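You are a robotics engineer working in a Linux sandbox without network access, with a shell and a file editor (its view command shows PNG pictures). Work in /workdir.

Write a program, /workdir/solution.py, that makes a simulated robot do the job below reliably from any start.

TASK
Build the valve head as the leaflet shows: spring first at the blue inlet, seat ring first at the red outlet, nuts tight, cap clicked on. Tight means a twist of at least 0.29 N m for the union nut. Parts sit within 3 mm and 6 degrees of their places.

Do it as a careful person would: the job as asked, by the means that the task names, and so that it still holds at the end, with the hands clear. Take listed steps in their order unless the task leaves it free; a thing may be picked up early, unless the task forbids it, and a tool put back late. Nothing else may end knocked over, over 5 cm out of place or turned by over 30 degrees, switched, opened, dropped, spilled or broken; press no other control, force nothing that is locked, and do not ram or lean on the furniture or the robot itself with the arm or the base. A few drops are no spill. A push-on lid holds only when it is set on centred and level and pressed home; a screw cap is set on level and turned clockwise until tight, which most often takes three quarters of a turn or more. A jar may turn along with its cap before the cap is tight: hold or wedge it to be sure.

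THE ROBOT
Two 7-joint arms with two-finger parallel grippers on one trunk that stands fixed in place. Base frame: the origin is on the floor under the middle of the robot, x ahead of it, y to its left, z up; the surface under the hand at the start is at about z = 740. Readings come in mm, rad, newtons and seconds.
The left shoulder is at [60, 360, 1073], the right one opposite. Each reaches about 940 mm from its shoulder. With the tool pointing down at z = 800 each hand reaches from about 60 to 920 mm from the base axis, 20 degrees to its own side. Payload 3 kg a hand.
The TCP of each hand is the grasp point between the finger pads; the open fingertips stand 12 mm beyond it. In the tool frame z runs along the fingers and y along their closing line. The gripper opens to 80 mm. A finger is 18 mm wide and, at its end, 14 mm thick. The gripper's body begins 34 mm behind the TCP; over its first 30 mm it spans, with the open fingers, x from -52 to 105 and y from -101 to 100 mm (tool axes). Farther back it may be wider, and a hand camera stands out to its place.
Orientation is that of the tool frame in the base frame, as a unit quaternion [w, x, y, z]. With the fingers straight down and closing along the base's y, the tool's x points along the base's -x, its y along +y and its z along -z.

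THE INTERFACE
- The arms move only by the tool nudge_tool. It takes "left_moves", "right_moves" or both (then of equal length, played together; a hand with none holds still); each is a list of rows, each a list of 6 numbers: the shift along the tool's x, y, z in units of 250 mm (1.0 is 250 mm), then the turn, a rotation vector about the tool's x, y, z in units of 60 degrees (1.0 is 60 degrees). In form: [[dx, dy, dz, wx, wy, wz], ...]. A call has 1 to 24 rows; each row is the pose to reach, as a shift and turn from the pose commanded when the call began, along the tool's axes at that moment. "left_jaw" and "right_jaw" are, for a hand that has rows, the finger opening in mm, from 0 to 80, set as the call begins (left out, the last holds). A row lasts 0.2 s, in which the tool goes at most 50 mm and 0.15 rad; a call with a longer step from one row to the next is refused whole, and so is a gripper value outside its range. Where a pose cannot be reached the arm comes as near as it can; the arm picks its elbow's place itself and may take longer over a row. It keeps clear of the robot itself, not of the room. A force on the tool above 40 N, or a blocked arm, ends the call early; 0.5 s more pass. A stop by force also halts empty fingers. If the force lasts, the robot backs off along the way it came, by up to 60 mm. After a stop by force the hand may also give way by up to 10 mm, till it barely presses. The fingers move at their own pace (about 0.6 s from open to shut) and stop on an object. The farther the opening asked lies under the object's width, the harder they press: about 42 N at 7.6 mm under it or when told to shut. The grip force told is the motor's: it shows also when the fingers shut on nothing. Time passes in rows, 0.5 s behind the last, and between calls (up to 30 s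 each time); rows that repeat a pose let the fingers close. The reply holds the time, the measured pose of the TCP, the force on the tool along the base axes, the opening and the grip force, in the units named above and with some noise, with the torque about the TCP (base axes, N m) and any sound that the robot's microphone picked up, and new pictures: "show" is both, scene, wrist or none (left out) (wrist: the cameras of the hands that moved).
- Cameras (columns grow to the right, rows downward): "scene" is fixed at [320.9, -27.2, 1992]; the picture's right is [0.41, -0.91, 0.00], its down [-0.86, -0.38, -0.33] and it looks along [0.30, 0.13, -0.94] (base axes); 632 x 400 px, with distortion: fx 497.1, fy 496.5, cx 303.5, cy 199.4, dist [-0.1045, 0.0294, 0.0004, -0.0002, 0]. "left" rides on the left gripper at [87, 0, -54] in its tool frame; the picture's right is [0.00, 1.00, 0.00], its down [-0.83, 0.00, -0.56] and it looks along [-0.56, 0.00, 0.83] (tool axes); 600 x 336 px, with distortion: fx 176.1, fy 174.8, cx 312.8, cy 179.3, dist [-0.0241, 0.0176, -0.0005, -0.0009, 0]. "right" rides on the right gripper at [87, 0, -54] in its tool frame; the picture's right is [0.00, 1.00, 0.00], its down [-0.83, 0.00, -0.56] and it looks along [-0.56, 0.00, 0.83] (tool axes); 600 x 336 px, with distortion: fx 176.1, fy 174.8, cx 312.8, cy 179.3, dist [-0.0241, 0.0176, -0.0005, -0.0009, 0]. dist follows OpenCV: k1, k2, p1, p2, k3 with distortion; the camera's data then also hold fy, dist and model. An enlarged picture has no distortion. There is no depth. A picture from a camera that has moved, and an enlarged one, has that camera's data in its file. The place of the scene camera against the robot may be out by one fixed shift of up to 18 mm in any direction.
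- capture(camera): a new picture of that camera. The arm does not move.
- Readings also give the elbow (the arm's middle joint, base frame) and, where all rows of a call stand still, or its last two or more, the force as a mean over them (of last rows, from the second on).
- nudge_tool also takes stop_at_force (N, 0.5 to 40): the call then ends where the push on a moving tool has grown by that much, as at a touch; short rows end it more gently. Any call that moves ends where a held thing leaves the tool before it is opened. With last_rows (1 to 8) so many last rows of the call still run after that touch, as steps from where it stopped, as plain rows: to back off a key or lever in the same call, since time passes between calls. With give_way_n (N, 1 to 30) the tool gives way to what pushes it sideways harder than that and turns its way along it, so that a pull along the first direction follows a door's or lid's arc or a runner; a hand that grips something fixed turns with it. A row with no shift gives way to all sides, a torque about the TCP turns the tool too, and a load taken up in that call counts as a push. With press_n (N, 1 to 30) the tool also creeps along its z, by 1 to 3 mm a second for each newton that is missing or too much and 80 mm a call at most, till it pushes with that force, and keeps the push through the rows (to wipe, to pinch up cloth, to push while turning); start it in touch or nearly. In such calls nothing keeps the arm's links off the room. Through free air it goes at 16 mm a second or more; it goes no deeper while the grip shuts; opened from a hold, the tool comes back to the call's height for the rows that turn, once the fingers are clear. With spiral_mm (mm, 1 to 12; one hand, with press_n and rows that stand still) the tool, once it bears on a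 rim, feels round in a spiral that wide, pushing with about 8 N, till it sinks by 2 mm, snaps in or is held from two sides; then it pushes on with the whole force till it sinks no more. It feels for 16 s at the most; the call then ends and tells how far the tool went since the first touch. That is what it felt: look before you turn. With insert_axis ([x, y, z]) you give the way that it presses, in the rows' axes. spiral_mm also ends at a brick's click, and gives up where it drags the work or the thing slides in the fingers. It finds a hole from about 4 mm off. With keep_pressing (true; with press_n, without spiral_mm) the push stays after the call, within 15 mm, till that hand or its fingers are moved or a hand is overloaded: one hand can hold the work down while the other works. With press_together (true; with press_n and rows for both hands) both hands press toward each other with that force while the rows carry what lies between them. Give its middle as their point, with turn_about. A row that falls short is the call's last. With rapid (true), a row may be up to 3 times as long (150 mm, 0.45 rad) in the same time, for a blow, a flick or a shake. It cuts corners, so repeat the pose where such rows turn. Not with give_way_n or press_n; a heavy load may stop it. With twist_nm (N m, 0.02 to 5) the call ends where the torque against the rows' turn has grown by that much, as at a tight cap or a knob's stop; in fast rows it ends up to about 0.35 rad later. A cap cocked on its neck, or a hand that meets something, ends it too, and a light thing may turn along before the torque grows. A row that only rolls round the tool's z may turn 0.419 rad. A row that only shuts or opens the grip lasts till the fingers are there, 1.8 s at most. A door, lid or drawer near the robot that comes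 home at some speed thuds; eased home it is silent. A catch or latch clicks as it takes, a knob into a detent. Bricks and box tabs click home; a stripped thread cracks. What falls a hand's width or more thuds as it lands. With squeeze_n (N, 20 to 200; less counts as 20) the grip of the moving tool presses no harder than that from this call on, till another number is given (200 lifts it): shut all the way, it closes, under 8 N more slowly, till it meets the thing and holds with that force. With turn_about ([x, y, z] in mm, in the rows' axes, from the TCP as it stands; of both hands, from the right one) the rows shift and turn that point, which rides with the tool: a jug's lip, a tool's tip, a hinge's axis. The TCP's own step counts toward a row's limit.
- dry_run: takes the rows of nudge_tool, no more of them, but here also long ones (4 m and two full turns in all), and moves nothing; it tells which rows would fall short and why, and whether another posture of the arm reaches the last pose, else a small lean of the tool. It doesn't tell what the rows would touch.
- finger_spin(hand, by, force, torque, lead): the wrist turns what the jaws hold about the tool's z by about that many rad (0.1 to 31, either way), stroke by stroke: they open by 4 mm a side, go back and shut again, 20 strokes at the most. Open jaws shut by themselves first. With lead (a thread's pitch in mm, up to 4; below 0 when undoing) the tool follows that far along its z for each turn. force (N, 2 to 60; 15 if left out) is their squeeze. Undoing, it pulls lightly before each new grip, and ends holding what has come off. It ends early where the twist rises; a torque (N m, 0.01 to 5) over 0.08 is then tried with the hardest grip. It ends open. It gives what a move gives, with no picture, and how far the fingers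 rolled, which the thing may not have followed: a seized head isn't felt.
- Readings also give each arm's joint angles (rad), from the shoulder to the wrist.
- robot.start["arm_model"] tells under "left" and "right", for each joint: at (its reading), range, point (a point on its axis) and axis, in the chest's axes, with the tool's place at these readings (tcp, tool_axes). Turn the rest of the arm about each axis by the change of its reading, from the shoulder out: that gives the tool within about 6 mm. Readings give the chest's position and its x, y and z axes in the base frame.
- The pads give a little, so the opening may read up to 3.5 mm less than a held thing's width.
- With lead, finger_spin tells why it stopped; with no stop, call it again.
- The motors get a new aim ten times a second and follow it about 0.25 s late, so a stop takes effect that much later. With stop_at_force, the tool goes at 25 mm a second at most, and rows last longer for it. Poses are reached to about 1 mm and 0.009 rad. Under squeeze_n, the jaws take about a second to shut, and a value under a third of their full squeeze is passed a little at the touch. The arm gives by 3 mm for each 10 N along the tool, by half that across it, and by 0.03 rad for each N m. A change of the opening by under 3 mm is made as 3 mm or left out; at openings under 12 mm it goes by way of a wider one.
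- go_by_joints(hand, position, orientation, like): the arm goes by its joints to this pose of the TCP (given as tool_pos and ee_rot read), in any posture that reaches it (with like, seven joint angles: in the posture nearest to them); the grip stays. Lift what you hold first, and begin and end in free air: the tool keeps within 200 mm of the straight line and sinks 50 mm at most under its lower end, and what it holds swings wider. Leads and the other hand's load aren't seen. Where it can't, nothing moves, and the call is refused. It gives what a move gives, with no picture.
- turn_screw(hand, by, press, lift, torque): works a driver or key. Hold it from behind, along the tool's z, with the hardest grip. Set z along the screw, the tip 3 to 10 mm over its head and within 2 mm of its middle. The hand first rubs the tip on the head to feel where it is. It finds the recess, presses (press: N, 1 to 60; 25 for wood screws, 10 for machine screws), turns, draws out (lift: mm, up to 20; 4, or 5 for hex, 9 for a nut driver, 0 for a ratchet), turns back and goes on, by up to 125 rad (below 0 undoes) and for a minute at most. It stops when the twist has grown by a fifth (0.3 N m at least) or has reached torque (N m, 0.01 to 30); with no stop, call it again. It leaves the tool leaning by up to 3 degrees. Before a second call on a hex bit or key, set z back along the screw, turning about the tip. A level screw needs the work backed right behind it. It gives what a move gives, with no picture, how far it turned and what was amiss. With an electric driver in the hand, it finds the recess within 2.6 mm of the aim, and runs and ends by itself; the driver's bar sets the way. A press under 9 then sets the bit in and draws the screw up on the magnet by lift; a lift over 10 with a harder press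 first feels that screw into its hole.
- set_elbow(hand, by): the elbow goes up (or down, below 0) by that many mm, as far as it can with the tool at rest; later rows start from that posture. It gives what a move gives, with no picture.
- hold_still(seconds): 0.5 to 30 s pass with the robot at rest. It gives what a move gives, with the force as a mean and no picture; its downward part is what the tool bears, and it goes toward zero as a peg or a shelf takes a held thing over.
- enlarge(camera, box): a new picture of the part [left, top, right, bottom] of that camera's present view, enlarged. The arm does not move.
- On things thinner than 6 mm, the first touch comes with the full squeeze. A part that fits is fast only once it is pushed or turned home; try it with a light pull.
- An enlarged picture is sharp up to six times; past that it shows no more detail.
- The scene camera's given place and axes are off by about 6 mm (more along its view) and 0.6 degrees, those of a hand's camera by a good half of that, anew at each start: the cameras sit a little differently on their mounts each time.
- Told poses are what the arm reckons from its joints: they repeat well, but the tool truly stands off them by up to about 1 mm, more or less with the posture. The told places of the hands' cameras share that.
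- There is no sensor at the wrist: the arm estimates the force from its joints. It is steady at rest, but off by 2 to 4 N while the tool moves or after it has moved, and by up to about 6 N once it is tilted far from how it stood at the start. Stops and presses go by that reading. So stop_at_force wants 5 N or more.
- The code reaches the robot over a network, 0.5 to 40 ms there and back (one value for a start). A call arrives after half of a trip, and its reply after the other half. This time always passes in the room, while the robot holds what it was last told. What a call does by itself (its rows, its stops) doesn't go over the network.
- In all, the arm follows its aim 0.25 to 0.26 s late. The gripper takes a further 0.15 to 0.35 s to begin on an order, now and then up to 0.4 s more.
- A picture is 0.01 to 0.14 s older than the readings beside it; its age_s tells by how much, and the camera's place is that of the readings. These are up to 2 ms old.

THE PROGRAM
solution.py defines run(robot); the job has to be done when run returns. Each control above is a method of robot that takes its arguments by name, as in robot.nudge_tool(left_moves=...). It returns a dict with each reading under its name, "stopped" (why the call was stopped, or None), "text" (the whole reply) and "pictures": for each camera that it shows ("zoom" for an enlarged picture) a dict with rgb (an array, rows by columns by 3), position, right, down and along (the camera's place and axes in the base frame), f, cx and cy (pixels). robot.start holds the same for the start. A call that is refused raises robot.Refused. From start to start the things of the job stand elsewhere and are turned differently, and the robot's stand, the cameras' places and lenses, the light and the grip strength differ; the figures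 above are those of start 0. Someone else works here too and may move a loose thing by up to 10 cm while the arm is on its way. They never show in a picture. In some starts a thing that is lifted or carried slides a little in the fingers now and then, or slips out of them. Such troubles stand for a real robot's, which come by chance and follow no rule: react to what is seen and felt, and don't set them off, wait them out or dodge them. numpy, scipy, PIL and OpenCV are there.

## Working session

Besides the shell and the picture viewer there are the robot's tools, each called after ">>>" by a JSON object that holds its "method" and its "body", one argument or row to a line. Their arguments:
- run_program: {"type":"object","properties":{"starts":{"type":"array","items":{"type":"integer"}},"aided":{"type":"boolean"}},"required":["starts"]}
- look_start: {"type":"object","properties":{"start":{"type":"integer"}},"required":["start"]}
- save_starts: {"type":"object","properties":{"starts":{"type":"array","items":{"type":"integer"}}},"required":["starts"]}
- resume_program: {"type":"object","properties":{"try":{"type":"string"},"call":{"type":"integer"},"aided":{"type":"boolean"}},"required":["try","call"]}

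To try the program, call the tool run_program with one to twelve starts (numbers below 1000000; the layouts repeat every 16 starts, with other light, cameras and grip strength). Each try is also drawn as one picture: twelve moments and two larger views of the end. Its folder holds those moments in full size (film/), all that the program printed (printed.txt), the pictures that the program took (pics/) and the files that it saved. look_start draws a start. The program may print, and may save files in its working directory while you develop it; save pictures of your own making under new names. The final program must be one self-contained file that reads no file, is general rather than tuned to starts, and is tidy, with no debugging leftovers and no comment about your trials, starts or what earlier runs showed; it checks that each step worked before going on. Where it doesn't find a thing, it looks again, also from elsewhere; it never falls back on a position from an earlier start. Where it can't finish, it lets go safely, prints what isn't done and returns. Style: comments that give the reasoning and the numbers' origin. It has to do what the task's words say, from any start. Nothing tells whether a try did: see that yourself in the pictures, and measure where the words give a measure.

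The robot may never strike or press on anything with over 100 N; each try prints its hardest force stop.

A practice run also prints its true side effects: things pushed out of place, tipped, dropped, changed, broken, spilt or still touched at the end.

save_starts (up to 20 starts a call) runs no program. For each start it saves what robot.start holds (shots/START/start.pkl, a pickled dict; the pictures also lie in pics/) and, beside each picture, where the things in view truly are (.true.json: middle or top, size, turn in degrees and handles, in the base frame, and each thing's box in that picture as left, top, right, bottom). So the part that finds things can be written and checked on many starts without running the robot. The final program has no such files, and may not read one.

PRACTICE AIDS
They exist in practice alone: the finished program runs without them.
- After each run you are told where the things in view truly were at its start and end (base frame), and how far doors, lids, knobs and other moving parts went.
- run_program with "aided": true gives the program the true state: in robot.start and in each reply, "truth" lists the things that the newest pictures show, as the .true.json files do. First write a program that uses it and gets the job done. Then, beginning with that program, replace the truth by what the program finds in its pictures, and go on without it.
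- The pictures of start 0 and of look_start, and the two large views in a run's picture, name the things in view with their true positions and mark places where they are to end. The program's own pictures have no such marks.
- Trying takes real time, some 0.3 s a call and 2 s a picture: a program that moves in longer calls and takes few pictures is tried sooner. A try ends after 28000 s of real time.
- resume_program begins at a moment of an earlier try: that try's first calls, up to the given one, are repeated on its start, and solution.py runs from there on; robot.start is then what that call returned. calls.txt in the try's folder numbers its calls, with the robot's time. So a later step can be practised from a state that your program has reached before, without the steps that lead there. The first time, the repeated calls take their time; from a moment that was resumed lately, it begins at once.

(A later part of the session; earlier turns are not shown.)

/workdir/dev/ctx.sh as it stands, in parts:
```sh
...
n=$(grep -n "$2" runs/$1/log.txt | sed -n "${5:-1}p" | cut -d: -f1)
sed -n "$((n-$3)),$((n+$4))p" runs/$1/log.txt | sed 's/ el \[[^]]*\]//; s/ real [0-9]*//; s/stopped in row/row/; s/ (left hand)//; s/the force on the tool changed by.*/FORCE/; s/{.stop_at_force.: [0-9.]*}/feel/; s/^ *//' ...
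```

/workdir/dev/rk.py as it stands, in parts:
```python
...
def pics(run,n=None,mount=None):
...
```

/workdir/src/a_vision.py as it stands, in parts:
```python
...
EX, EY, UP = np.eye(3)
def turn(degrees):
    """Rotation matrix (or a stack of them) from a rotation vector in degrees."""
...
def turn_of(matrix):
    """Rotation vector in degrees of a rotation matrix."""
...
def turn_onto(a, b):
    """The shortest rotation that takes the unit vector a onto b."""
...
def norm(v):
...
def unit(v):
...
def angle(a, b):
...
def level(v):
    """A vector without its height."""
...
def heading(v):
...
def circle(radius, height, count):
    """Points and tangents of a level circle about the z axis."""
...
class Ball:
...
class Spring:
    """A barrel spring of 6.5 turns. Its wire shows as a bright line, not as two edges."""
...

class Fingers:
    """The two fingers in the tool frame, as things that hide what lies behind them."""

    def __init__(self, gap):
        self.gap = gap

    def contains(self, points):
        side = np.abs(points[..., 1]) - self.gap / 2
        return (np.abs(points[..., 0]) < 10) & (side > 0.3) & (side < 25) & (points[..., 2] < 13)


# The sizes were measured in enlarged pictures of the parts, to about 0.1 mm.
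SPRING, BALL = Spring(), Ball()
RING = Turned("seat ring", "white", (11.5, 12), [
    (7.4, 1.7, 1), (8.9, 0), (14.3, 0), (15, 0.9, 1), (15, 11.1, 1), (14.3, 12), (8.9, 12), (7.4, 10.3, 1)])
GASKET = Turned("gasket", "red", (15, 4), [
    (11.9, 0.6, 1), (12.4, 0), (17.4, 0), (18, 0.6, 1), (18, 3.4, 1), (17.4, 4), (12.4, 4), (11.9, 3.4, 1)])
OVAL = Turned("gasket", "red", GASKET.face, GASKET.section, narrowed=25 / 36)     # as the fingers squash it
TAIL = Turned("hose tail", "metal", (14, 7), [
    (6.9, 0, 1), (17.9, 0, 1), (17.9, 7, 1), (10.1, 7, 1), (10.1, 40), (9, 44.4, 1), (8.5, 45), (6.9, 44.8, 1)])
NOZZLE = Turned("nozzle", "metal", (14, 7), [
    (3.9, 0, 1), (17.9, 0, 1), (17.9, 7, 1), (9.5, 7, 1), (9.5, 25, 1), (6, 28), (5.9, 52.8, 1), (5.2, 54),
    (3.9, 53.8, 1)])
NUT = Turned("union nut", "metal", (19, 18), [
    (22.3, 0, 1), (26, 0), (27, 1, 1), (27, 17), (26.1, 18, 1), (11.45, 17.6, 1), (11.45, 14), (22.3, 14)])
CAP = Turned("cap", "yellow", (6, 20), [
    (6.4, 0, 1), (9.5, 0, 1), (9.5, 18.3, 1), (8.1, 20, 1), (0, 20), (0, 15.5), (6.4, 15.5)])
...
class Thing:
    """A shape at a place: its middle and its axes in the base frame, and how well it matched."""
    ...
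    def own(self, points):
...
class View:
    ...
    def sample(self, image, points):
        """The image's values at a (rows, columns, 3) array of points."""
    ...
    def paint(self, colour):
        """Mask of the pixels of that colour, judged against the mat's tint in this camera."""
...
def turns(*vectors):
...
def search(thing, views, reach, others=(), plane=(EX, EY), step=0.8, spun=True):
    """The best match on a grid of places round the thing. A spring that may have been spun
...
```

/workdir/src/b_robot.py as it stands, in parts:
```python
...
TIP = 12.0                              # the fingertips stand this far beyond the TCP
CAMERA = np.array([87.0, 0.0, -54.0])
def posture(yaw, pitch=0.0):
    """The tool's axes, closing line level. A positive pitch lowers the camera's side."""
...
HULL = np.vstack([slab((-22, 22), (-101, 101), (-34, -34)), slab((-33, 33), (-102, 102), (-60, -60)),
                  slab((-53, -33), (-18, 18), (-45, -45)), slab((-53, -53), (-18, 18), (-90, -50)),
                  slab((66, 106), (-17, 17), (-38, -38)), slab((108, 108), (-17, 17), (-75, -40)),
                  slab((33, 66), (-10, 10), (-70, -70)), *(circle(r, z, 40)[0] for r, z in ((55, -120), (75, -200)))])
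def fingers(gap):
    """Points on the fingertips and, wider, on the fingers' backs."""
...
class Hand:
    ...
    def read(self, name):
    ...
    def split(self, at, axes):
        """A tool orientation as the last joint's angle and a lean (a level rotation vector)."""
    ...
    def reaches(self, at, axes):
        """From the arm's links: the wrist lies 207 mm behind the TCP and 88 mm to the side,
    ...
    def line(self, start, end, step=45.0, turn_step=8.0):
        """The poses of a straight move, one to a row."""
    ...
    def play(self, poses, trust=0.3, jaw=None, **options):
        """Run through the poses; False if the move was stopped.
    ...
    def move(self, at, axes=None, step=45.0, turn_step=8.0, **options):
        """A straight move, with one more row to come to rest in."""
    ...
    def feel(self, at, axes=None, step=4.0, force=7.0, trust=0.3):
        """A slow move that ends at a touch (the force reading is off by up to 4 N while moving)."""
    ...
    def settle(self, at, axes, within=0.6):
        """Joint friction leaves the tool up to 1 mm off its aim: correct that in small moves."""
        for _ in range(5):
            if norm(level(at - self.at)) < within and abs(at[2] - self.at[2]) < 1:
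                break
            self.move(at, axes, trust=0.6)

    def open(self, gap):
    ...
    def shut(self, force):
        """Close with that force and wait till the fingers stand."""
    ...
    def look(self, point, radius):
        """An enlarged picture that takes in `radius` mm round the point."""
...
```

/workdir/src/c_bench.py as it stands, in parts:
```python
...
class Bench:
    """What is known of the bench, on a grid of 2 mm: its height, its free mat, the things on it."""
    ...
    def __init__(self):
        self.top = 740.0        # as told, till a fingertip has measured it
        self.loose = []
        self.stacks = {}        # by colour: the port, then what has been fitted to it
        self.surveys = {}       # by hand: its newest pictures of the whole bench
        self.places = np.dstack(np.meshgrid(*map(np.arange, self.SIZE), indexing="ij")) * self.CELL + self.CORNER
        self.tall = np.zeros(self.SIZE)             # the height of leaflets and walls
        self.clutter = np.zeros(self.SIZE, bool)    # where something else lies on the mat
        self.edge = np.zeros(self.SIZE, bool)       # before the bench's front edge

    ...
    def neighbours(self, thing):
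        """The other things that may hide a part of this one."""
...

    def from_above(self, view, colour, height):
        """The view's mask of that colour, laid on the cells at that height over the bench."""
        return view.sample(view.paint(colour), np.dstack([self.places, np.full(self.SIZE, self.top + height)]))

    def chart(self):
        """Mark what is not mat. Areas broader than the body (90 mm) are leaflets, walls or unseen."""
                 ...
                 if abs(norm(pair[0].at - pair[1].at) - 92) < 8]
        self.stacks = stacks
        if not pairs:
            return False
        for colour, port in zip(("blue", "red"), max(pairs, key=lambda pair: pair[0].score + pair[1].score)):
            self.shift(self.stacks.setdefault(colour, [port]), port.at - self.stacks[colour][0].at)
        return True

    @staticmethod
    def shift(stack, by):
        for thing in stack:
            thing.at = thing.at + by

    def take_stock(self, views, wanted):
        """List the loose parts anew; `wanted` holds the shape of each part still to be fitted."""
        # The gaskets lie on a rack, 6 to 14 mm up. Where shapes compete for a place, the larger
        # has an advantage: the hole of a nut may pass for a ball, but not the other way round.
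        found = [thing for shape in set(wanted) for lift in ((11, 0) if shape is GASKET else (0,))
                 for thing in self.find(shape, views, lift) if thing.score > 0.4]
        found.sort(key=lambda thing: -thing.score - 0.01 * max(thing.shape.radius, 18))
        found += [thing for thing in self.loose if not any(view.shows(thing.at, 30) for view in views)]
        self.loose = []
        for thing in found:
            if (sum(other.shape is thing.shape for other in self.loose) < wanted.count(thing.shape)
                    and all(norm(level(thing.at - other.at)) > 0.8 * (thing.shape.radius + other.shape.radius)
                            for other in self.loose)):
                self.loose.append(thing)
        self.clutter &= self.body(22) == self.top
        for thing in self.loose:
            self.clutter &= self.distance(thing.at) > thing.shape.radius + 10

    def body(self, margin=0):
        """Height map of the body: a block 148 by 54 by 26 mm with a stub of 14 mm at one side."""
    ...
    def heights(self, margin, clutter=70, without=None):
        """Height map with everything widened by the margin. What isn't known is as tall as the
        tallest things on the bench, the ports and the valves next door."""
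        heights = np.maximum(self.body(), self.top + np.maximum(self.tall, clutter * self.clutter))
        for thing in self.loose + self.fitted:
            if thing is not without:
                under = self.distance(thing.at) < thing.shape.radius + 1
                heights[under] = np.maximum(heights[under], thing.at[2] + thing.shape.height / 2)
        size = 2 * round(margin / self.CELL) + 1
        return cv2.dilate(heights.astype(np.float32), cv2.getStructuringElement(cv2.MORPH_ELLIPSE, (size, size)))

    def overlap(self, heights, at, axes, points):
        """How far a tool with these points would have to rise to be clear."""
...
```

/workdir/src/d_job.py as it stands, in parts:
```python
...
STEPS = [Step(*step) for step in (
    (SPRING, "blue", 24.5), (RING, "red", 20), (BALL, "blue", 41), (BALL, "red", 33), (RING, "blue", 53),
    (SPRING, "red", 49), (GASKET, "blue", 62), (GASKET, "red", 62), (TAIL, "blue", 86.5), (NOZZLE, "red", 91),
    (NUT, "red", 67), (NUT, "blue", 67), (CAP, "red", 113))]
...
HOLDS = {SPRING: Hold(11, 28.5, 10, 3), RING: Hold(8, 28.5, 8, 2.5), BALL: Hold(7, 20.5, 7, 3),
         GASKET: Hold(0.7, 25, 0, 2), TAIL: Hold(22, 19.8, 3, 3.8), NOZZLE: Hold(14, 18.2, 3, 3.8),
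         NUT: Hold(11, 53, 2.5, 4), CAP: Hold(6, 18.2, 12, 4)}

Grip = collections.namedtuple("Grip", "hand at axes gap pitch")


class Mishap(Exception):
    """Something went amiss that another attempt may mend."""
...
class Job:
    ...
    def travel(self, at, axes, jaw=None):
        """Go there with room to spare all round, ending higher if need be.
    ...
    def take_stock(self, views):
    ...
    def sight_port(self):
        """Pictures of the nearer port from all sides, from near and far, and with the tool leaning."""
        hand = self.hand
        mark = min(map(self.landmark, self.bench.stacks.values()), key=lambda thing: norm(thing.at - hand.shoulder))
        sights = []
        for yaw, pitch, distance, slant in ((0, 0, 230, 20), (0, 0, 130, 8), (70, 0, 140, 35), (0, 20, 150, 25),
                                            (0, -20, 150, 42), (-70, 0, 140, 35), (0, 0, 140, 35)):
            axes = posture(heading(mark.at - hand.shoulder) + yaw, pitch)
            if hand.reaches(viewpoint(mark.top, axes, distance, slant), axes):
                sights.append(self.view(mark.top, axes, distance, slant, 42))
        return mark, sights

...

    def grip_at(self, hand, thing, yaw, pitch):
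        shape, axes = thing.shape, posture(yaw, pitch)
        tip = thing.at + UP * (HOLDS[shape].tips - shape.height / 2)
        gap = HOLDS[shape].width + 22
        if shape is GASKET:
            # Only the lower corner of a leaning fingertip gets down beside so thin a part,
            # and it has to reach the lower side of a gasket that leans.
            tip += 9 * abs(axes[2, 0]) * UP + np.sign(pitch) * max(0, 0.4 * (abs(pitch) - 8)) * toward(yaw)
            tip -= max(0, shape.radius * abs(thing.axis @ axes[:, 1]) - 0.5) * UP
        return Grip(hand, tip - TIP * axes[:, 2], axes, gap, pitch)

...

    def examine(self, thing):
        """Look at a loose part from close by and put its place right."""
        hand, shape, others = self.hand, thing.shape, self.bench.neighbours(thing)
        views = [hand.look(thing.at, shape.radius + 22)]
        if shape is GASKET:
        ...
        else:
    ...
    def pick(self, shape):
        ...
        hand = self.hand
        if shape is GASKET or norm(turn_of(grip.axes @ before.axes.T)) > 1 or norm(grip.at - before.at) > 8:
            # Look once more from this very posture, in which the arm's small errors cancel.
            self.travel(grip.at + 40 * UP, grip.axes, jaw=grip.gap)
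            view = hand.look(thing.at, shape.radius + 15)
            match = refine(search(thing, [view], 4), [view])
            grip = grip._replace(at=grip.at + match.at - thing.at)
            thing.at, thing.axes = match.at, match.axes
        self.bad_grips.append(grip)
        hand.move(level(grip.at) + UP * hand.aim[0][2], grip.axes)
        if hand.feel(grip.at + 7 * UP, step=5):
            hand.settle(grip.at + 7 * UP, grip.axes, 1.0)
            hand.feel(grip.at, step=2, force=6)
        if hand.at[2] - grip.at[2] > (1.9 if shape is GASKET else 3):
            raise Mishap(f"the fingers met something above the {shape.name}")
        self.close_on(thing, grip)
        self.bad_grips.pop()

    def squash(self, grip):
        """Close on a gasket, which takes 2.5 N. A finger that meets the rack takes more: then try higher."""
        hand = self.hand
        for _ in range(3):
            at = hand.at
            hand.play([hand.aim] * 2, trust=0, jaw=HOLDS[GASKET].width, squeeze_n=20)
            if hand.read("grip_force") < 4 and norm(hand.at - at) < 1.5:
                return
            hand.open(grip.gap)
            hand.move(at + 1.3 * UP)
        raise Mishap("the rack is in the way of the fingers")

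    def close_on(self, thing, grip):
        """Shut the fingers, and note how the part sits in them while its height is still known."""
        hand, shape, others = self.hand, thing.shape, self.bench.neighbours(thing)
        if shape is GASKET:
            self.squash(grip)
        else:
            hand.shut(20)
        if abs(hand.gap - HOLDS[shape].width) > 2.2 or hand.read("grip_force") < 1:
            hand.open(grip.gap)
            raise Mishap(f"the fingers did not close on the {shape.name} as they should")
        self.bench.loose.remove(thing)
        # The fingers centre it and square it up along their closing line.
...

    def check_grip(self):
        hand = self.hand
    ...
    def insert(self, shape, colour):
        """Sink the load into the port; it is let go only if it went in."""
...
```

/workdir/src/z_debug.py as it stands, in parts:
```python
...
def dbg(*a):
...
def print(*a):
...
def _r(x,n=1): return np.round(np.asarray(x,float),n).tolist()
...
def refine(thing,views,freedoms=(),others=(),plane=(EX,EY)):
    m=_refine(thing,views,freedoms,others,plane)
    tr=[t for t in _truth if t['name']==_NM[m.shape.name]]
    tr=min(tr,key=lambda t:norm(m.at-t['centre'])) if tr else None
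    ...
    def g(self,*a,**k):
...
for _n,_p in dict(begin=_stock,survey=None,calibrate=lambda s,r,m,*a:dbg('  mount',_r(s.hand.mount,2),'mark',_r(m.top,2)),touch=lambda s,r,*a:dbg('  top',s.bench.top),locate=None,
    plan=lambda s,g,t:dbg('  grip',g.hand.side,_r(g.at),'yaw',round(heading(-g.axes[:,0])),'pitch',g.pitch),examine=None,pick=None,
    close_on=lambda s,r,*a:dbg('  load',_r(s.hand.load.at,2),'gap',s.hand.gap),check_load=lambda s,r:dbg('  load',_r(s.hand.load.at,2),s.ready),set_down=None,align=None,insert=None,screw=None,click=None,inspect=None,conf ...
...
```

```bash
cd /workdir; c(){ sed -n "$2,$3p" runs/$1/log.txt | sed 's/ el \[[^]]*\]//; s/ real [0-9]*//; s/stopped in row/row/; s/ (left hand)//; s/the force on the tool changed by.*/FORCE/; s/{.stop_at_force.: [0-9.]*}/feel/; s/^ *//' | cut -c1-165; }; declare -f c > dev/c.sh; c 025_start11 482 486; echo; c 025_start11 501 515; echo; c 025_start11 530 543; echo; c 025_start11 582 594; echo START0; c 025_start0 351 366; echo; c 025_start0 499 522; echo START14; c 025_start14 377 392
```

```text
fit#103 [pick] gasket at [738.5, 2.1, 749.1] tilt 0.5 score 0.89 col 1.00 | err [0.5, 0.1, 1.1] tilt 0
mv l t=454.8 n=2  p=[738.7, 2.6, 831.9] gap 46.8/0.1 F [-1.8, -0.7, -0.2] Tz -0.02 
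mv l t=458.3 n=15 feel p=[738.1, 2.4, 766.6] gap 46.8/0.1 F [0.8, -0.6, -0.3] Tz -0.08 
mv l t=459.6 n=5 feel p=[738.1, 2.2, 766.3] gap 46.8/0.0 F [-1.5, -0.4, 1.6] Tz -0.1 ['row 4: FORCE
PRINT Trying again: the fingers met something above the gasket.

fit#106 [pick] gasket at [738.4, 1.7, 748.5] tilt 0.2 score 0.86 col 1.00 | err [0.4, -0.3, 0.5] tilt 0
mv l t=470.2 n=2  p=[738.7, 1.8, 832.3] gap 46.8/0.0 F [-2.4, -1.0, -0.2] Tz -0.13 
mv l t=473.7 n=15 feel p=[738.9, 1.7, 765.9] gap 46.8/0.0 F [1.1, -0.9, 1.4] Tz -0.04 
mv l t=475.2 n=5 feel p=[738.7, 1.6, 759.5] gap 46.8/0.0 F [-0.5, -0.8, 1.4] Tz 0.01 
> close_on [] call 346
mv l t=476.9 n=2 {'squeeze_n': 20, 'left_jaw': 25.0} p=[738.7, 1.6, 759.5] gap 34.9/19.1 F [-0.5, -0.8, 1.4] Tz 0.02 
mv l t=478.2 n=2 {'left_jaw': 47.0} p=[738.7, 1.5, 759.5] gap 47.2/0.1 F [-0.6, -0.8, 1.4] Tz 0.02 
mv l t=479.1 n=2  p=[738.5, 1.5, 760.7] gap 47.2/0.1 F [-0.6, -1.6, 0.1] Tz 0.03 
mv l t=481.0 n=2 {'squeeze_n': 20, 'left_jaw': 25.0} p=[738.4, 1.5, 760.9] gap 34.9/20.2 F [-0.1, -1.8, 0.0] Tz 0.0 
mv l t=482.3 n=2 {'left_jaw': 47.0} p=[738.4, 1.5, 760.9] gap 47.2/0.1 F [0.0, -1.8, 0.0] Tz 0.0 
mv l t=483.2 n=2  p=[738.5, 1.3, 761.8] gap 47.2/0.2 F [0.3, -1.3, -1.3] Tz 0.07 
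mv l t=484.9 n=2 {'squeeze_n': 20, 'left_jaw': 25.0} p=[738.4, 1.3, 761.7] gap 34.6/19.4 F [0.3, -1.3, -1.3] Tz 0.07 
mv l t=486.2 n=2 {'left_jaw': 47.0} p=[738.4, 1.3, 761.7] gap 46.4/0.1 F [0.3, -1.4, -1.3] Tz 0.07 
mv l t=487.2 n=2  p=[738.4, 1.5, 762.8] gap 46.4/0.0 F [0.5, -1.0, -1.3] Tz 0.01 
PRINT Trying again: the rack is in the way of the fingers.

fit#109 [pick] gasket at [738.4, 2.3, 748.8] tilt 0.3 score 0.91 col 1.00 | err [0.4, -0.7, 0.8] tilt 0
mv l t=498.2 n=2  p=[738.8, 2.0, 832.6] gap 46.4/0.1 F [0.2, -1.8, -0.9] Tz -0.08 
mv l t=501.7 n=15 feel p=[738.4, 2.1, 766.0] gap 46.4/0.0 F [-2.3, -2.5, -0.8] Tz 0.04 
mv l t=503.2 n=5 feel p=[738.3, 2.3, 760.1] gap 46.4/0.1 F [-1.2, -0.5, 0.9] Tz 0.0 
> close_on [] call 366
mv l t=504.9 n=2 {'squeeze_n': 20, 'left_jaw': 25.0} p=[738.5, 2.1, 759.8] gap 34.9/18.7 F [0.5, 0.6, 0.0] Tz 0.08 
mv l t=506.2 n=2 {'left_jaw': 47.0} p=[738.5, 2.1, 759.8] gap 46.8/0.0 F [0.5, 0.6, 0.1] Tz 0.08 
mv l t=507.1 n=2  p=[738.2, 2.1, 761.1] gap 46.8/0.0 F [0.8, -1.2, -1.8] Tz 0.02 
mv l t=508.8 n=2 {'squeeze_n': 20, 'left_jaw': 25.0} p=[738.2, 2.1, 761.2] gap 34.9/19.5 F [0.8, -1.4, -1.7] Tz 0.01 
mv l t=510.1 n=2 {'left_jaw': 47.0} p=[738.2, 2.1, 761.2] gap 46.8/0.0 F [0.8, -1.2, -1.7] Tz 0.02 
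mv l t=511.0 n=2  p=[738.4, 2.2, 762.2] gap 46.8/0.1 F [0.9, -1.2, -1.0] Tz -0.04 
mv l t=512.4 n=2 {'squeeze_n': 20, 'left_jaw': 25.0} p=[738.3, 2.0, 762.7] gap 31.7/0.2 F [-0.7, -1.5, 1.5] Tz 0.05 ['row 1: the force on the tool passed its limit a
mv l t=513.5 n=2 {'left_jaw': 47.0} p=[738.3, 1.9, 762.6] gap 46.8/0.1 F [0.0, -1.6, 1.1] Tz 0.03 
PRINT Trying again: the fingers did not close on the gasket as they should.

mv l t=547.5 n=15 feel p=[738.4, 2.0, 766.6] gap 46.8/0.1 F [-1.0, -1.5, 1.1] Tz 0.04 
mv l t=549.0 n=5 feel p=[738.3, 1.8, 759.6] gap 46.8/0.0 F [-0.9, -0.6, 0.2] Tz 0.06 
> close_on [] call 399
mv l t=550.8 n=2 {'squeeze_n': 20, 'left_jaw': 25.0} p=[738.3, 1.8, 759.7] gap 34.9/19.5 F [-1.0, -0.6, 0.2] Tz 0.06 
mv l t=552.1 n=2 {'left_jaw': 47.0} p=[738.3, 1.8, 759.7] gap 46.8/0.1 F [-0.8, -0.6, 0.2] Tz 0.06 
mv l t=553.0 n=2  p=[738.3, 1.6, 760.8] gap 46.8/0.1 F [-0.5, -1.4, 0.3] Tz 0.04 
mv l t=554.7 n=2 {'squeeze_n': 20, 'left_jaw': 25.0} p=[738.2, 1.8, 760.9] gap 34.6/20.4 F [-0.3, -1.1, -0.3] Tz 0.03 
mv l t=556.0 n=2 {'left_jaw': 47.0} p=[738.2, 1.8, 760.9] gap 46.8/0.0 F [-0.3, -1.1, -0.3] Tz 0.04 
mv l t=556.9 n=2  p=[738.1, 1.8, 761.6] gap 46.8/0.0 F [0.0, -0.2, -0.9] Tz 0.0 
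mv l t=558.6 n=2 {'squeeze_n': 20, 'left_jaw': 25.0} p=[738.1, 1.9, 761.7] gap 34.6/19.8 F [0.1, -0.9, -0.8] Tz -0.01 
mv l t=559.7 n=2 {'left_jaw': 47.0} p=[738.1, 1.9, 761.7] gap 46.8/0.1 F [0.1, -0.9, -1.0] Tz -0.01 
mv l t=560.6 n=2  p=[738.3, 1.8, 762.8] gap 46.8/0.1 F [0.6, -1.3, -0.5] Tz -0.03 
PRINT Trying again: the rack is in the way of the fingers.
START0
grip left [832.4, 15.6, 767.4] yaw -30 pitch 20
mv l t=301.8 n=9  p=[826.4, 17.5, 835.1] gap 47.1/0.0 F [-1.2, 0.1, 1.5] Tz 0.29 
mv l t=303.5 n=6  p=[832.2, 15.7, 834.1] gap 47.1/0.1 F [-1.6, -0.7, 0.2] Tz 0.16 
fit#84 [pick] gasket at [831.9, 15.9, 754.7] tilt 3.4 score 0.87 col 1.00 | err [-0.1, 0.9, -0.3] tilt 3
mv l t=304.5 n=2  p=[832.2, 15.7, 834.2] gap 47.1/0.1 F [-1.6, -0.7, 0.0] Tz 0.16 
mv l t=307.6 n=13 feel p=[832.5, 15.5, 774.0] gap 47.1/0.2 F [-1.3, -0.7, 0.6] Tz 0.11 
mv l t=309.2 n=5 feel p=[832.7, 15.4, 767.5] gap 46.9/0.1 F [-1.2, 0.5, 3.2] Tz 0.08 
> close_on [] call 225
mv l t=311.9 n=2 {'squeeze_n': 20, 'left_jaw': 25.0} p=[832.1, 14.8, 767.2] gap 24.1/1.3 F [-0.5, -1.1, 2.1] Tz -0.02 
TILTED ('red gasket', (834.0, 16.0, 752.0)) 15
fit#85 [close_on] gasket at [828.1, 17.7, 754.7] tilt 7.3 score 0.44 col 0.77 | err [-5.9, 1.7, 2.7] tilt 15
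load [8.89, 0.46, 10.09] gap 24.1
> set_down [] call 227
mv l t=313.3 n=4  p=[832.0, 15.5, 835.5] gap 23.9/0.0 F [-1.3, 0.8, 0.7] Tz 0.22 
mv l t=314.6 n=4  p=[832.1, 15.5, 835.5] gap 23.9/0.0 F [-1.3, 0.8, 0.5] Tz 0.23 
PRINT Trying again: the gasket slipped out of the fingers.

grip left [837.3, 15.0, 762.5] yaw -40 pitch 25
mv l t=459.7 n=2  p=[821.9, 26.4, 837.3] gap 46.2/0.1 F [-1.0, 0.1, -0.3] Tz 0.04 
mv l t=462.1 n=9  p=[828.6, 22.0, 845.9] gap 46.2/0.1 F [-0.3, -0.8, 0.2] Tz 0.19 
mv l t=464.4 n=9  p=[836.0, 16.3, 841.2] gap 46.2/0.0 F [-0.1, -0.7, 0.9] Tz 0.17 
mv l t=465.9 n=5  p=[837.4, 14.8, 834.0] gap 46.2/0.1 F [-2.5, -1.7, -0.7] Tz 0.37 
fit#103 [pick] gasket at [835.8, 16.5, 751.5] tilt 13.1 score 0.78 col 1.00 | err [-0.2, 1.5, -0.5] tilt 13
mv l t=466.9 n=2  p=[836.7, 14.7, 834.5] gap 46.2/0.0 F [-1.5, -1.6, 0.4] Tz 0.42 
mv l t=470.2 n=14 feel p=[837.1, 15.6, 769.5] gap 46.2/0.0 F [-0.1, -0.3, 0.1] Tz 0.21 
mv l t=471.7 n=5 feel p=[837.2, 15.3, 763.0] gap 46.2/0.0 F [-0.3, -0.8, 1.8] Tz 0.27 
> close_on [] call 345
mv l t=473.6 n=2 {'squeeze_n': 20, 'left_jaw': 25.0} p=[839.6, 17.6, 763.2] gap 37.6/18.4 F [6.6, 1.9, 1.7] Tz 0.01 
mv l t=475.6 n=2 {'left_jaw': 47.0} p=[839.7, 17.3, 763.0] gap 47.3/0.1 F [-1.3, 0.4, 0.7] Tz 0.34 
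mv l t=476.5 n=2  p=[837.2, 15.7, 764.0] gap 47.3/0.1 F [-1.3, 0.3, 1.2] Tz 0.12 
mv l t=478.9 n=2 {'squeeze_n': 20, 'left_jaw': 25.0} p=[837.7, 14.3, 765.3] gap 25.5/0.1 F [-0.1, 1.5, 0.0] Tz -0.05 ['row 2: the held thing left the tool; the comma
mv l t=480.2 n=2 {'left_jaw': 47.0} p=[838.0, 15.2, 765.4] gap 47.3/0.1 F [0.0, 1.3, -0.1] Tz -0.01 
mv l t=481.1 n=2  p=[837.6, 16.0, 765.6] gap 47.3/0.1 F [-0.4, 1.5, 1.0] Tz 0.06 
mv l t=483.4 n=2 {'squeeze_n': 20, 'left_jaw': 25.0} p=[838.1, 14.9, 765.7] gap 25.1/1.1 F [1.9, 0.6, 0.9] Tz 0.07 
TILTED ('red gasket', (844.0, 15.0, 752.0)) 13
fit#104 [close_on] gasket at [832.8, 20.7, 751.5] tilt 8.1 score 0.19 col 0.67 | err [-11.2, 5.7, -0.5] tilt 13
load [13.11, 0.98, 9.45] gap 25.1
> set_down [] call 353
mv l t=484.8 n=4  p=[837.1, 16.3, 838.0] gap 24.9/0.0 F [-2.6, -0.6, -0.3] Tz -0.03 
mv l t=486.1 n=4  p=[837.2, 16.4, 837.7] gap 24.9/0.1 F [-2.5, -0.5, -0.4] Tz -0.03 
PRINT Trying again: the gasket slipped out of the fingers.
START14
grip left [835.1, 78.2, 768.3] yaw -40 pitch 15
mv l t=311.2 n=9  p=[834.7, 78.3, 834.3] gap 46.8/0.1 F [0.2, -1.1, -1.1] Tz -0.08 
mv l t=312.4 n=3  p=[834.7, 78.1, 834.7] gap 46.8/0.0 F [0.4, -1.6, -0.4] Tz -0.05 
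fit#87 [pick] gasket at [835.3, 77.8, 756.7] tilt 5.2 score 0.94 col 1.00 | err [0.3, -1.2, 0.7] tilt 6
mv l t=313.3 n=2  p=[834.7, 78.2, 834.7] gap 46.8/0.0 F [0.3, -1.6, -0.4] Tz -0.05 
mv l t=316.4 n=13 feel p=[835.4, 78.0, 775.8] gap 46.8/0.1 F [-0.5, -1.7, -0.1] Tz 0.02 
mv l t=317.9 n=5 feel p=[835.2, 77.9, 768.9] gap 46.8/0.1 F [-0.7, -2.1, 0.6] Tz 0.1 
> close_on [] call 240
mv l t=319.4 n=2 {'squeeze_n': 20, 'left_jaw': 25.0} p=[835.6, 78.6, 768.6] gap 26.5/1.0 F [-0.3, 1.2, 1.7] Tz 0.06 
TILTED ('red gasket', (833.0, 79.0, 754.0)) 19
fit#88 [close_on] gasket at [832.4, 81.2, 756.7] tilt 11.5 score 0.21 col 0.00 | err [-0.6, 2.2, 2.7] tilt 19
load [7.02, -0.1, 10.44] gap 26.5
> set_down [] call 242
mv l t=320.9 n=4  p=[835.2, 77.6, 836.4] gap 26.0/0.0 F [0.0, -1.6, -0.5] Tz -0.09 
mv l t=322.2 n=4  p=[835.2, 77.8, 836.4] gap 26.0/0.1 F [-0.1, -1.5, -0.5] Tz -0.08 
PRINT Trying again: the gasket slipped out of the fingers.
```

```bash
cd /workdir; cat > dev/rk4.py <<'E'
from rk import *
def relief(p,X,Y,top,m=0):
    x,y=p[...,0]-X,p[...,1]-Y
    h=6.0*((abs(x)<30+m)&(abs(y)<106.5+m))
    for c in(12.5,70.5): h=np.maximum(h,14*((abs(abs(x)-9)<2.5+m)&(abs(y-c)<22+m)))
    for c in(-37.7,-80.7): h=np.maximum(h,12.3*(np.hypot(x,y-c)<9+m))
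    return h+top
for run,X,Y,top in(('025_start8',837.5,41.4,740.5),('025_start11',737.1,41.3,740.4)):
    L=open(f'/workdir/runs/{run}/log.txt').read().split('\n')
    for i,l in enumerate(L):
        if 'grip left' in l or 'grip right' in l: g=l
        if 'met something' in l:
            m=L[i-1]; p=np.array(eval(m.split('p=')[1].split(' gap')[0])); gap=float(m.split('gap ')[1].split('/')[0])
            yaw=float(g.split('yaw')[1].split()[0]); pitch=float(g.split('pitch')[1]); ax=posture(yaw,pitch)
            res=[]
            for w,t in((9,14),(8,14),(9,12),(9,10),(7,12)):
                pts=np.array([(x,s*(gap/2+y),12) for x in np.arange(-w,w+.1,.5) for y in np.arange(0,t+.1,.5) for s in(1,-1)])@ax.T+p
                res.append(round(float((pts[:,2]-relief(pts,X,Y,top)).min()),1))
            print(run,yaw,pitch,p,m.split(' F ')[1].split(' Tz')[0],res)
E
cd dev; python rk4.py; cd ..; python - <<'E'
import cv2,glob,numpy as np
a=cv2.imread('runs/025_start14/map.png'); print(a.shape)
b=cv2.imread(glob.glob('shots/14/pics/*scene.png')[0]); b=cv2.resize(b,None,fx=1.25,fy=1.25)
cv2.imwrite('/tmp/t.jpg',np.hstack([a,b[:500]]))
E
```

```text
025_start8 20.0 25.0 [830.4  31.2 767. ] [-3.4, 1.1, 8.3] [-0.5, -0.1, -0.5, -0.5, 0.4]
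025_start8 -10.0 20.0 [829.4  31.2 768.5] [-1.5, -0.6, 3.3] [-0.4, -0.0, -0.4, -0.4, 4.4]
025_start8 -180.0 -20.0 [830.   30.4 768.7] [-2.3, 0.1, 3.3] [0.0, 0.2, 0.0, 0.0, 0.5]
025_start8 -60.0 25.0 [829.7  29.7 768.8] [-2.3, -0.3, 3.0] [-0.4, 8.0, -0.4, -0.4, 8.5]
025_start8 20.0 25.0 [831.   31.7 766.8] [-2.9, -0.7, 3.8] [-0.7, -0.3, -0.7, -0.7, 0.2]
025_start8 150.0 -20.0 [829.7  31.3 768.5] [-1.8, -0.2, 4.2] [-0.4, -0.0, -0.2, 0.3, 0.3]
025_start8 -180.0 -20.0 [829.6  30.2 768.8] [-2.3, -0.5, 5.0] [0.3, 0.3, 0.3, 0.3, 0.6]
025_start8 -10.0 20.0 [829.3  30.3 768.7] [-3.3, 1.2, 3.8] [-0.2, 0.2, -0.2, -0.2, 0.5]
025_start8 -60.0 25.0 [829.7  30.2 768.6] [-1.8, 0.8, 1.5] [-0.6, 7.8, -0.6, -0.6, 8.3]
025_start8 20.0 25.0 [830.8  31.1 766.9] [-1.4, 1.5, 8.5] [-0.6, -0.2, -0.6, -0.6, 0.3]
025_start8 150.0 -20.0 [829.2  30.3 768.6] [-1.7, -1.1, 4.3] [-0.3, 0.1, 0.3, 0.6, 0.4]
025_start8 -150.0 -32.0 [831.8  32.3 767.3] [-0.8, -1.7, 4.7] [-0.4, 0.1, -0.4, -0.4, 3.2]
025_start8 -10.0 20.0 [830.1  30.7 768.6] [-1.9, -0.2, 2.6] [-0.3, 0.1, -0.3, -0.3, 4.2]
025_start8 -180.0 -20.0 [830.2  31.3 768.6] [-1.1, -0.2, 3.6] [-0.1, 0.1, -0.1, -0.1, 0.4]
025_start11 -20.0 0.0 [738.1   2.2 766.3] [-1.5, -0.4, 1.6] [-0.1, -0.1, -0.1, -0.1, -0.1]
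025_start11 10.0 0.0 [738.    1.8 766.2] [-0.4, -1.6, 1.4] [-0.2, -0.2, -0.2, -0.2, -0.2]
025_start11 -160.0 0.0 [738.1   1.  766.4] [-1.9, -1.1, 1.6] [0.0, 0.0, 0.0, 0.0, 0.0]
025_start11 170.0 0.0 [737.7   1.8 766.3] [-2.5, -2.4, 1.2] [-0.1, -0.1, -0.1, -0.1, -0.1]
025_start11 -20.0 0.0 [737.7   1.  766.2] [-1.5, -1.0, 0.6] [-0.2, -0.2, -0.2, -0.2, -0.2]
025_start11 10.0 0.0 [738.5   0.8 766.2] [-0.7, -2.2, 0.7] [-0.2, -0.2, -0.2, -0.2, -0.2]
(500, 700, 3)
```

View /tmp/t.jpg

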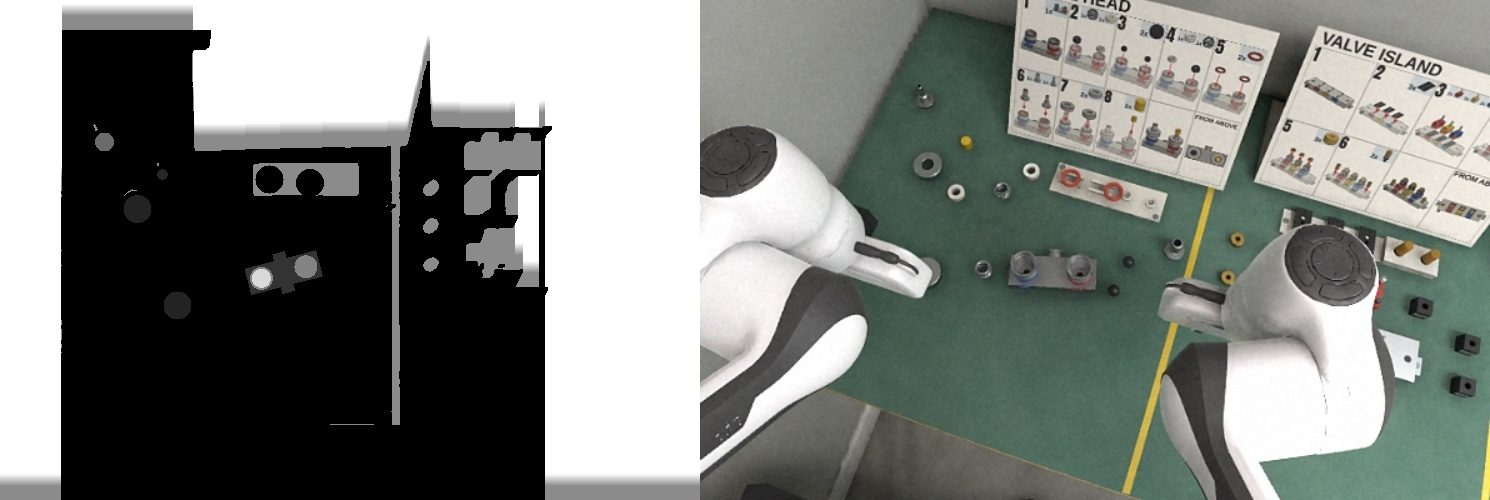

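```bash
cd /workdir; cp -r src src_v2; python - <<'E'
import re
def sub(f,a,b,n=1):
    s=open(f).read(); assert s.count(a)>=1,(f,a); open(f,'w').write(s.replace(a,b,n))
A,B,C,D='src/a_vision.py','src/b_robot.py','src/c_bench.py','src/d_job.py'
sub(A,'''class Fingers:''','''class Rack:
    """The bolted rack that the gaskets lie on, with the origin under the middle of its plate."""
    name, colour, feature = "rack", "white", "edge"
    # The plate and four rails as middle, half sizes and height; two cups and two bolts likewise.
    BLOCKS = [(0, 0, 30, 106.5, 5.7)] + [(x, y, 2.4, 22, 14) for x in (-9, 9) for y in (12.5, 70.5)]
    DISCS = [(0, -37.7, 8.9, 12.3), (0, -80.7, 8.9, 12.3), (22, 98.5, 5, 10), (-22, -98.5, 5, 10)]

    def __init__(self):
        points, along = [], []
        for x, y, a, b, z in self.BLOCKS:
            corners = np.array([(-a, -b, 0), (a, -b, 0), (a, b, 0), (-a, b, 0)]) + [x, y, z]
            for start, end in zip(corners, np.roll(corners, -1, 0)):
                points.append(np.linspace(start, end, min(int(norm(end - start) / 3), 30) + 4)[1:-1])
                along.append(np.tile(unit(end - start), (len(points[-1]), 1)))
        for (x, y, _, z), radius in itertools.product(self.DISCS[:2], (8.9, 5.9)):
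            rim, tangents = circle(radius, z, 20)
            points.append(rim + [x, y, 0])
            along.append(tangents)
        self.lines = np.vstack(points), np.vstack(along)

    def outline(self, eye):
        return self.lines

    def contains(self, points):
        return np.zeros(points.shape[:-1], bool)

    def relief(self, points, margin):
        """Its height under the points, with everything widened by the margin."""
        u, v = points[..., 0], points[..., 1]
        return np.max([z * ((abs(u - x) < a + margin) & (abs(v - y) < b + margin)) for x, y, a, b, z in self.BLOCKS]
                      + [z * (np.hypot(u - x, v - y) < r + margin) for x, y, r, z in self.DISCS], axis=0)


class Fingers:''')
sub(A,'SPRING, BALL = Spring(), Ball()','SPRING, BALL, RACK = Spring(), Ball(), Rack()')

sub(C,'''        self.loose = []
        self.stacks''','''        self.loose, self.rack = [], None
        self.stacks''')
sub(C,'''    @staticmethod
    def shift''','''    def find_rack(self, views):
        """It runs along the bench, and shows as a white strip of its size with mat all round."""
        white = np.max([self.from_above(view, "white", 6) for view in views], axis=0) * (self.tall == 0)
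        share = 1.7 * ndimage.uniform_filter(white, (30, 106)) - ndimage.uniform_filter(white, (40, 116))
        at = np.r_[self.places.reshape(-1, 2)[share.argmax()], self.top]
        views = sorted(views, key=lambda view: norm(view.eye - at))[:3]
        rack = max((refine(search(Thing(RACK, at, turn(UP * yaw)), views, 10, step=1.4), views, turns(UP))
                    for yaw in (0, 180)), key=lambda thing: thing.score)
        if rack.score > 0.3:
            self.rack = rack

    def ground(self, points, margin):
        """The height of the mat or the rack under the points."""
        return self.top + (RACK.relief(self.rack.own(points), margin) if self.rack else 0 * points[..., 0])

    @staticmethod
    def shift''')
sub(C,'''        # The gaskets lie on a rack,''','''        if not self.rack:
            self.find_rack(views)
        # The gaskets lie on a rack,''')
sub(C,'''        self.clutter &= self.body(22) == self.top
''','''        self.clutter &= (self.body(22) == self.top) & (self.ground(self.cells(0), 12) == self.top)
''')
sub(C,'''    def from_above(self, view, colour, height):
        """The view's mask of that colour, laid on the cells at that height over the bench."""
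        return view.sample(view.paint(colour), np.dstack([self.places, np.full(self.SIZE, self.top + height)]))
''','''    def cells(self, height):
        return np.dstack([self.places, np.full(self.SIZE, self.top + height)])

    def from_above(self, view, colour, height):
        """The view's mask of that colour, laid on the cells at that height over the bench."""
        return view.sample(view.paint(colour), self.cells(height))
''')
sub(C,'''        for thing in self.loose + self.fitted:
            if thing is not without:''','''        if not (without and without.shape is GASKET):      # its grip is fitted to the rack more finely
            heights = np.maximum(heights, self.ground(self.cells(0), 1))
        for thing in self.loose + self.fitted:
            if thing is not without:''')

sub(B,'if norm(level(at - self.at)) < within and abs(at[2] - self.at[2]) < 1:','if norm(level(at - self.at)) < within and abs(at[2] - self.at[2]) < 1.3 * within:')

s=open(D).read()
a=s.index('    def grip_at('); b=s.index('    def examine(')
s=s[:a]+'''    def grip_at(self, hand, thing, axes):
        """The grip with these axes, and a cost for what it lacks."""
        shape = thing.shape
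        if shape is not GASKET:
            tip = thing.at + UP * (HOLDS[shape].tips - shape.height / 2)
            return Grip(hand, tip - TIP * axes[:, 2], axes, HOLDS[shape].width + 22), 0
        # A gasket is 4 mm thick, and pops out from under fingertips that take in less than 3 of them
        # on its lower side. Rails and cups stand in their way, so places a little aside are tried too.
        aside = np.array(list(itertools.product(range(-7, 8), range(-4, 5, 2), [0])))
        tips = thing.at + aside @ axes.T
        swept = tips[:, None] + STROKE @ axes.T
        droop = shape.radius * abs(thing.axis @ axes[:, 1])
        depth = np.minimum((swept[..., 2] - self.bench.ground(swept, 1.2)).min(1) - 0.4, droop + 3)
        tips -= depth[:, None] * UP
        costs = (6 * np.maximum(droop + 2.5 - depth, 0) ** 2 + 1.5 * droop + 0.7 * abs(aside[:, 1])
                 + (((thing.at - tips) @ axes[:, 0]) / 4) ** 4)
        return Grip(hand, tips[costs.argmin()] - TIP * axes[:, 2], axes, 47), costs.min()

    def plan(self, thing):
        """The best grip: within reach, with room round the hand, and if it can be, ready to insert."""
        bench = self.bench
        solid = [bench.heights(margin, 0, thing) for margin in (2, 6, 10, 16)]
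        unknown = bench.heights(6, 70, thing)
        options = []
        for hand, pitch, yaw in itertools.product(self.hands, PITCHES, range(-180, 180, 10)):
            axes = posture(yaw, pitch)
            at = thing.at - 8 * axes[:, 2]
            if hand.reaches(at, axes) and hand.reaches(at + 70 * UP, axes):
                direct = pitch == 0 and hand is self.main and thing.tilt < 6
                cost = 8 * (not direct) + 0.2 * abs(pitch) + 6 * (hand is not self.main)
                cost += 0.012 * norm(turn_of(axes @ hand.axes.T)) + 0.006 * abs(hand.split(at, axes)[0])
                cost += 6 * sum(norm(turn_of(axes @ bad.axes.T)) < 25 for bad in self.bad_grips)
                options.append((cost, hand, axes))
        best = np.inf, None
        for cost, hand, axes in sorted(options, key=lambda option: option[0]):
            if cost >= best[0]:
                break
            grip, lack = self.grip_at(hand, thing, axes)
            outline = np.vstack([HULL, fingers(grip.gap)]) - UP
            met = [bench.overlap(heights, grip.at, axes, outline) > 0 for heights in (*solid, unknown)]
            eye = grip.at + 55 * UP + axes @ CAMERA
            hidden = bench.overlap(solid[1], thing.at, np.eye(3), np.linspace(0, eye - thing.at, 30)[3:]) > 0
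            cost += lack + np.dot(met, (np.inf if met[0] else 0, 12, 4, 2, 3)) + 5 * hidden
            best = min(best, (cost, grip), key=lambda option: option[0])
        if best[1] is None:
            raise Mishap(f"there is no room to take the {thing.shape.name}")
        return best[1]

'''+s[b:]
a=s.index('        if shape is GASKET or norm(turn_of(grip.axes @ before'); b=s.index('    def check_grip(')
s=s[:a]+'''        if shape is GASKET or norm(turn_of(grip.axes @ before.axes.T)) > 1 or norm(grip.at - before.at) > 8:
            # Look once more from this very posture, in which the arm's small errors cancel.
            self.travel(grip.at + 40 * UP, grip.axes, jaw=grip.gap)
            view = hand.look(thing.at, shape.radius + 22)
            match = refine(search(thing, [view], 4), [view])
            thing.at, thing.axes = match.at, match.axes
            if shape is GASKET and bench.ground(thing.at, 25) > bench.top:
                bench.rack = refine(bench.rack, [view], (), [thing])
            grip = self.grip_at(hand, thing, grip.axes)[0]
        self.bad_grips.append(grip)
        hand.move(level(grip.at) + UP * hand.aim[0][2], grip.axes)
        if hand.feel(grip.at + 10 * UP, step=5):
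            hand.settle(grip.at + 10 * UP, grip.axes, 0.6 if shape is GASKET else 1.0)
            if hand.feel(grip.at, step=2, force=6) and shape is GASKET:
                hand.settle(grip.at, grip.axes, 0.5)
        if hand.at[2] - grip.at[2] > (1.9 if shape is GASKET else 3):
            raise Mishap(f"the fingers met something above the {shape.name}")
        self.close_on(thing, grip)
        self.bad_grips.pop()

    def squash(self, grip):
        """Close on a gasket to 30 mm; that takes under 2 N, unless it lies round a cup and can't give.
        A finger that meets the rack pushes the arm aside: then try a little higher."""
        hand = self.hand
        for _ in range(3):
            at = hand.at
            hand.play([hand.aim] * 2, trust=0, jaw=30, squeeze_n=20)
            if norm(hand.at - at) < 1.5 and (hand.read("grip_force") < 4 or abs(hand.gap - 35) < 1.2):
                return
            hand.open(grip.gap)
            hand.settle(at + 0.9 * UP, grip.axes, 0.4)
        raise Mishap("the rack is in the way of the fingers")

    def close_on(self, thing, grip):
        """Shut the fingers, and note how the part sits in them while its height is still known."""
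        hand, shape, others = self.hand, thing.shape, self.bench.neighbours(thing)
        if shape is GASKET:
            self.squash(grip)
        else:
            hand.shut(20)
        # The fingers centre it and square it up along their closing line.
        y = hand.axes[:, 1]
        at, axis = thing.at + y * ((hand.at - thing.at) @ y), unit(thing.axis - y * (thing.axis @ y))
        held, freedoms = Thing(shape, at, turn_onto(thing.axis, axis) @ thing.axes), ()
        if shape is GASKET:
            start = hand.at
            hand.move(hand.aim[0] + 12 * UP, step=3)
            hand.play([hand.aim] * 2, trust=0, jaw=HOLDS[GASKET].width)
            held, freedoms = Thing(OVAL, at + hand.at - start, np.c_[np.cross(y, axis), y, axis]), turns(5 * y)
        if abs(hand.gap - HOLDS[shape].width) > 2.2 or hand.read("grip_force") < 1:
            hand.open(grip.gap)
            raise Mishap(f"the fingers did not close on the {shape.name} as they should")
        self.bench.loose.remove(thing)
        view = hand.look(held.at, shape.radius + 12)
        hand.held = refine(search(held, [view], 3, others), [view], freedoms, others)
        hand.load_gap = hand.gap
        self.ready = hand is self.main and angle(hand.axes[:, 2], -UP) < 3 and hand.held.tilt < 6

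'''+s[b:]
s=s.replace('''        hand = self.hand
        if shape is GASKET or norm(turn_of''','''        hand, bench = self.hand, self.bench
        if shape is GASKET or norm(turn_of''')
s=s.replace('''Grip = collections.namedtuple("Grip", "hand at axes gap pitch")
''','''Grip = collections.namedtuple("Grip", "hand at axes gap")
PITCHES = 0, 10, -10, 15, -15, 20, -20, 25, -25, 32, -32, -40, -48      # a leaning hand reaches farther
# What the fingertips sweep as they close on a gasket from 47 mm to 30, from the point between them.
STROKE = np.array(list(itertools.product(np.linspace(-9, 9, 13), np.r_[-38:-14:11j, 14:38:11j], [0])))
''')
open(D,'w').write(s)
Z='src/z_debug.py'
sub(Z,"'pitch',g.pitch)","'pitch',round(np.degrees(np.arcsin(-g.axes[2,0]))),'lack %.1f'%s.grip_at(g.hand,t,g.axes)[1])")
sub(Z,"""    tr=[t for t in _truth if t['name']==_NM""","""    if m.shape is RACK:
        dbg(f"  rack {_r(m.at)} yaw {heading(m.axes[:,0]):.1f} score {m.score:.2f}"); return m
    tr=[t for t in _truth if t['name']==_NM""")
E
cat > dev/x4.py <<'E'
def run(robot,_run=run):
    STEPS[:]=[s for s in STEPS if s.shape is GASKET]
    _ts=Job.take_stock
    def ts(self,views): self.bench.take_stock(views,[s.shape for s in self.steps]+[SPRING,SPRING,RING,RING,BALL,BALL,TAIL,NOZZLE,NUT,NUT,CAP])
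    Job.take_stock=ts
    _run(robot)
E
./mk.sh dev/x4.py; cd dev; python - <<'E'
from rk import *
import time
for s in (0,4,6,7,8,10,11,14):
    V=pics(f'025_start{s}',13)[1:]
    b=Bench(); b.surveys={0:V}; b.chart(); t=time.time(); b.find_rack(V); print(s,b.rack.at,heading(b.rack.axes[:,0]),b.rack.score,time.time()-t)
E
```

```text
1582 solution.py
0 [836.10045149  41.50208361 740.        ] -0.1594945224301101 0.502829513005583 0.5673513412475586
4 [736.18872576  42.07863442 740.        ] -0.13106814476222264 0.5611657855760854 0.46517348289489746
6 [736.98461803  39.99892533 740.        ] -0.16802851864978846 0.6425925232852188 0.4584197998046875
7 [735.88926308  90.78299679 740.        ] 0.02801232157513745 0.5861344674649415 0.45812344551086426
8 [836.54131966  40.65623797 740.        ] 0.19708493234365002 0.5382851454372155 0.4509289264678955
10 [786.62289413  42.48732828 740.        ] 0.03340766980415109 0.5478318240040133 0.44930315017700195
11 [736.50964232  40.31297397 740.        ] 0.13395935788035299 0.6278905745209101 0.4689137935638428
14 [836.90137525  89.26381165 740.        ] 0.09967656975803928 0.41850122932283984 0.4411473274230957
```

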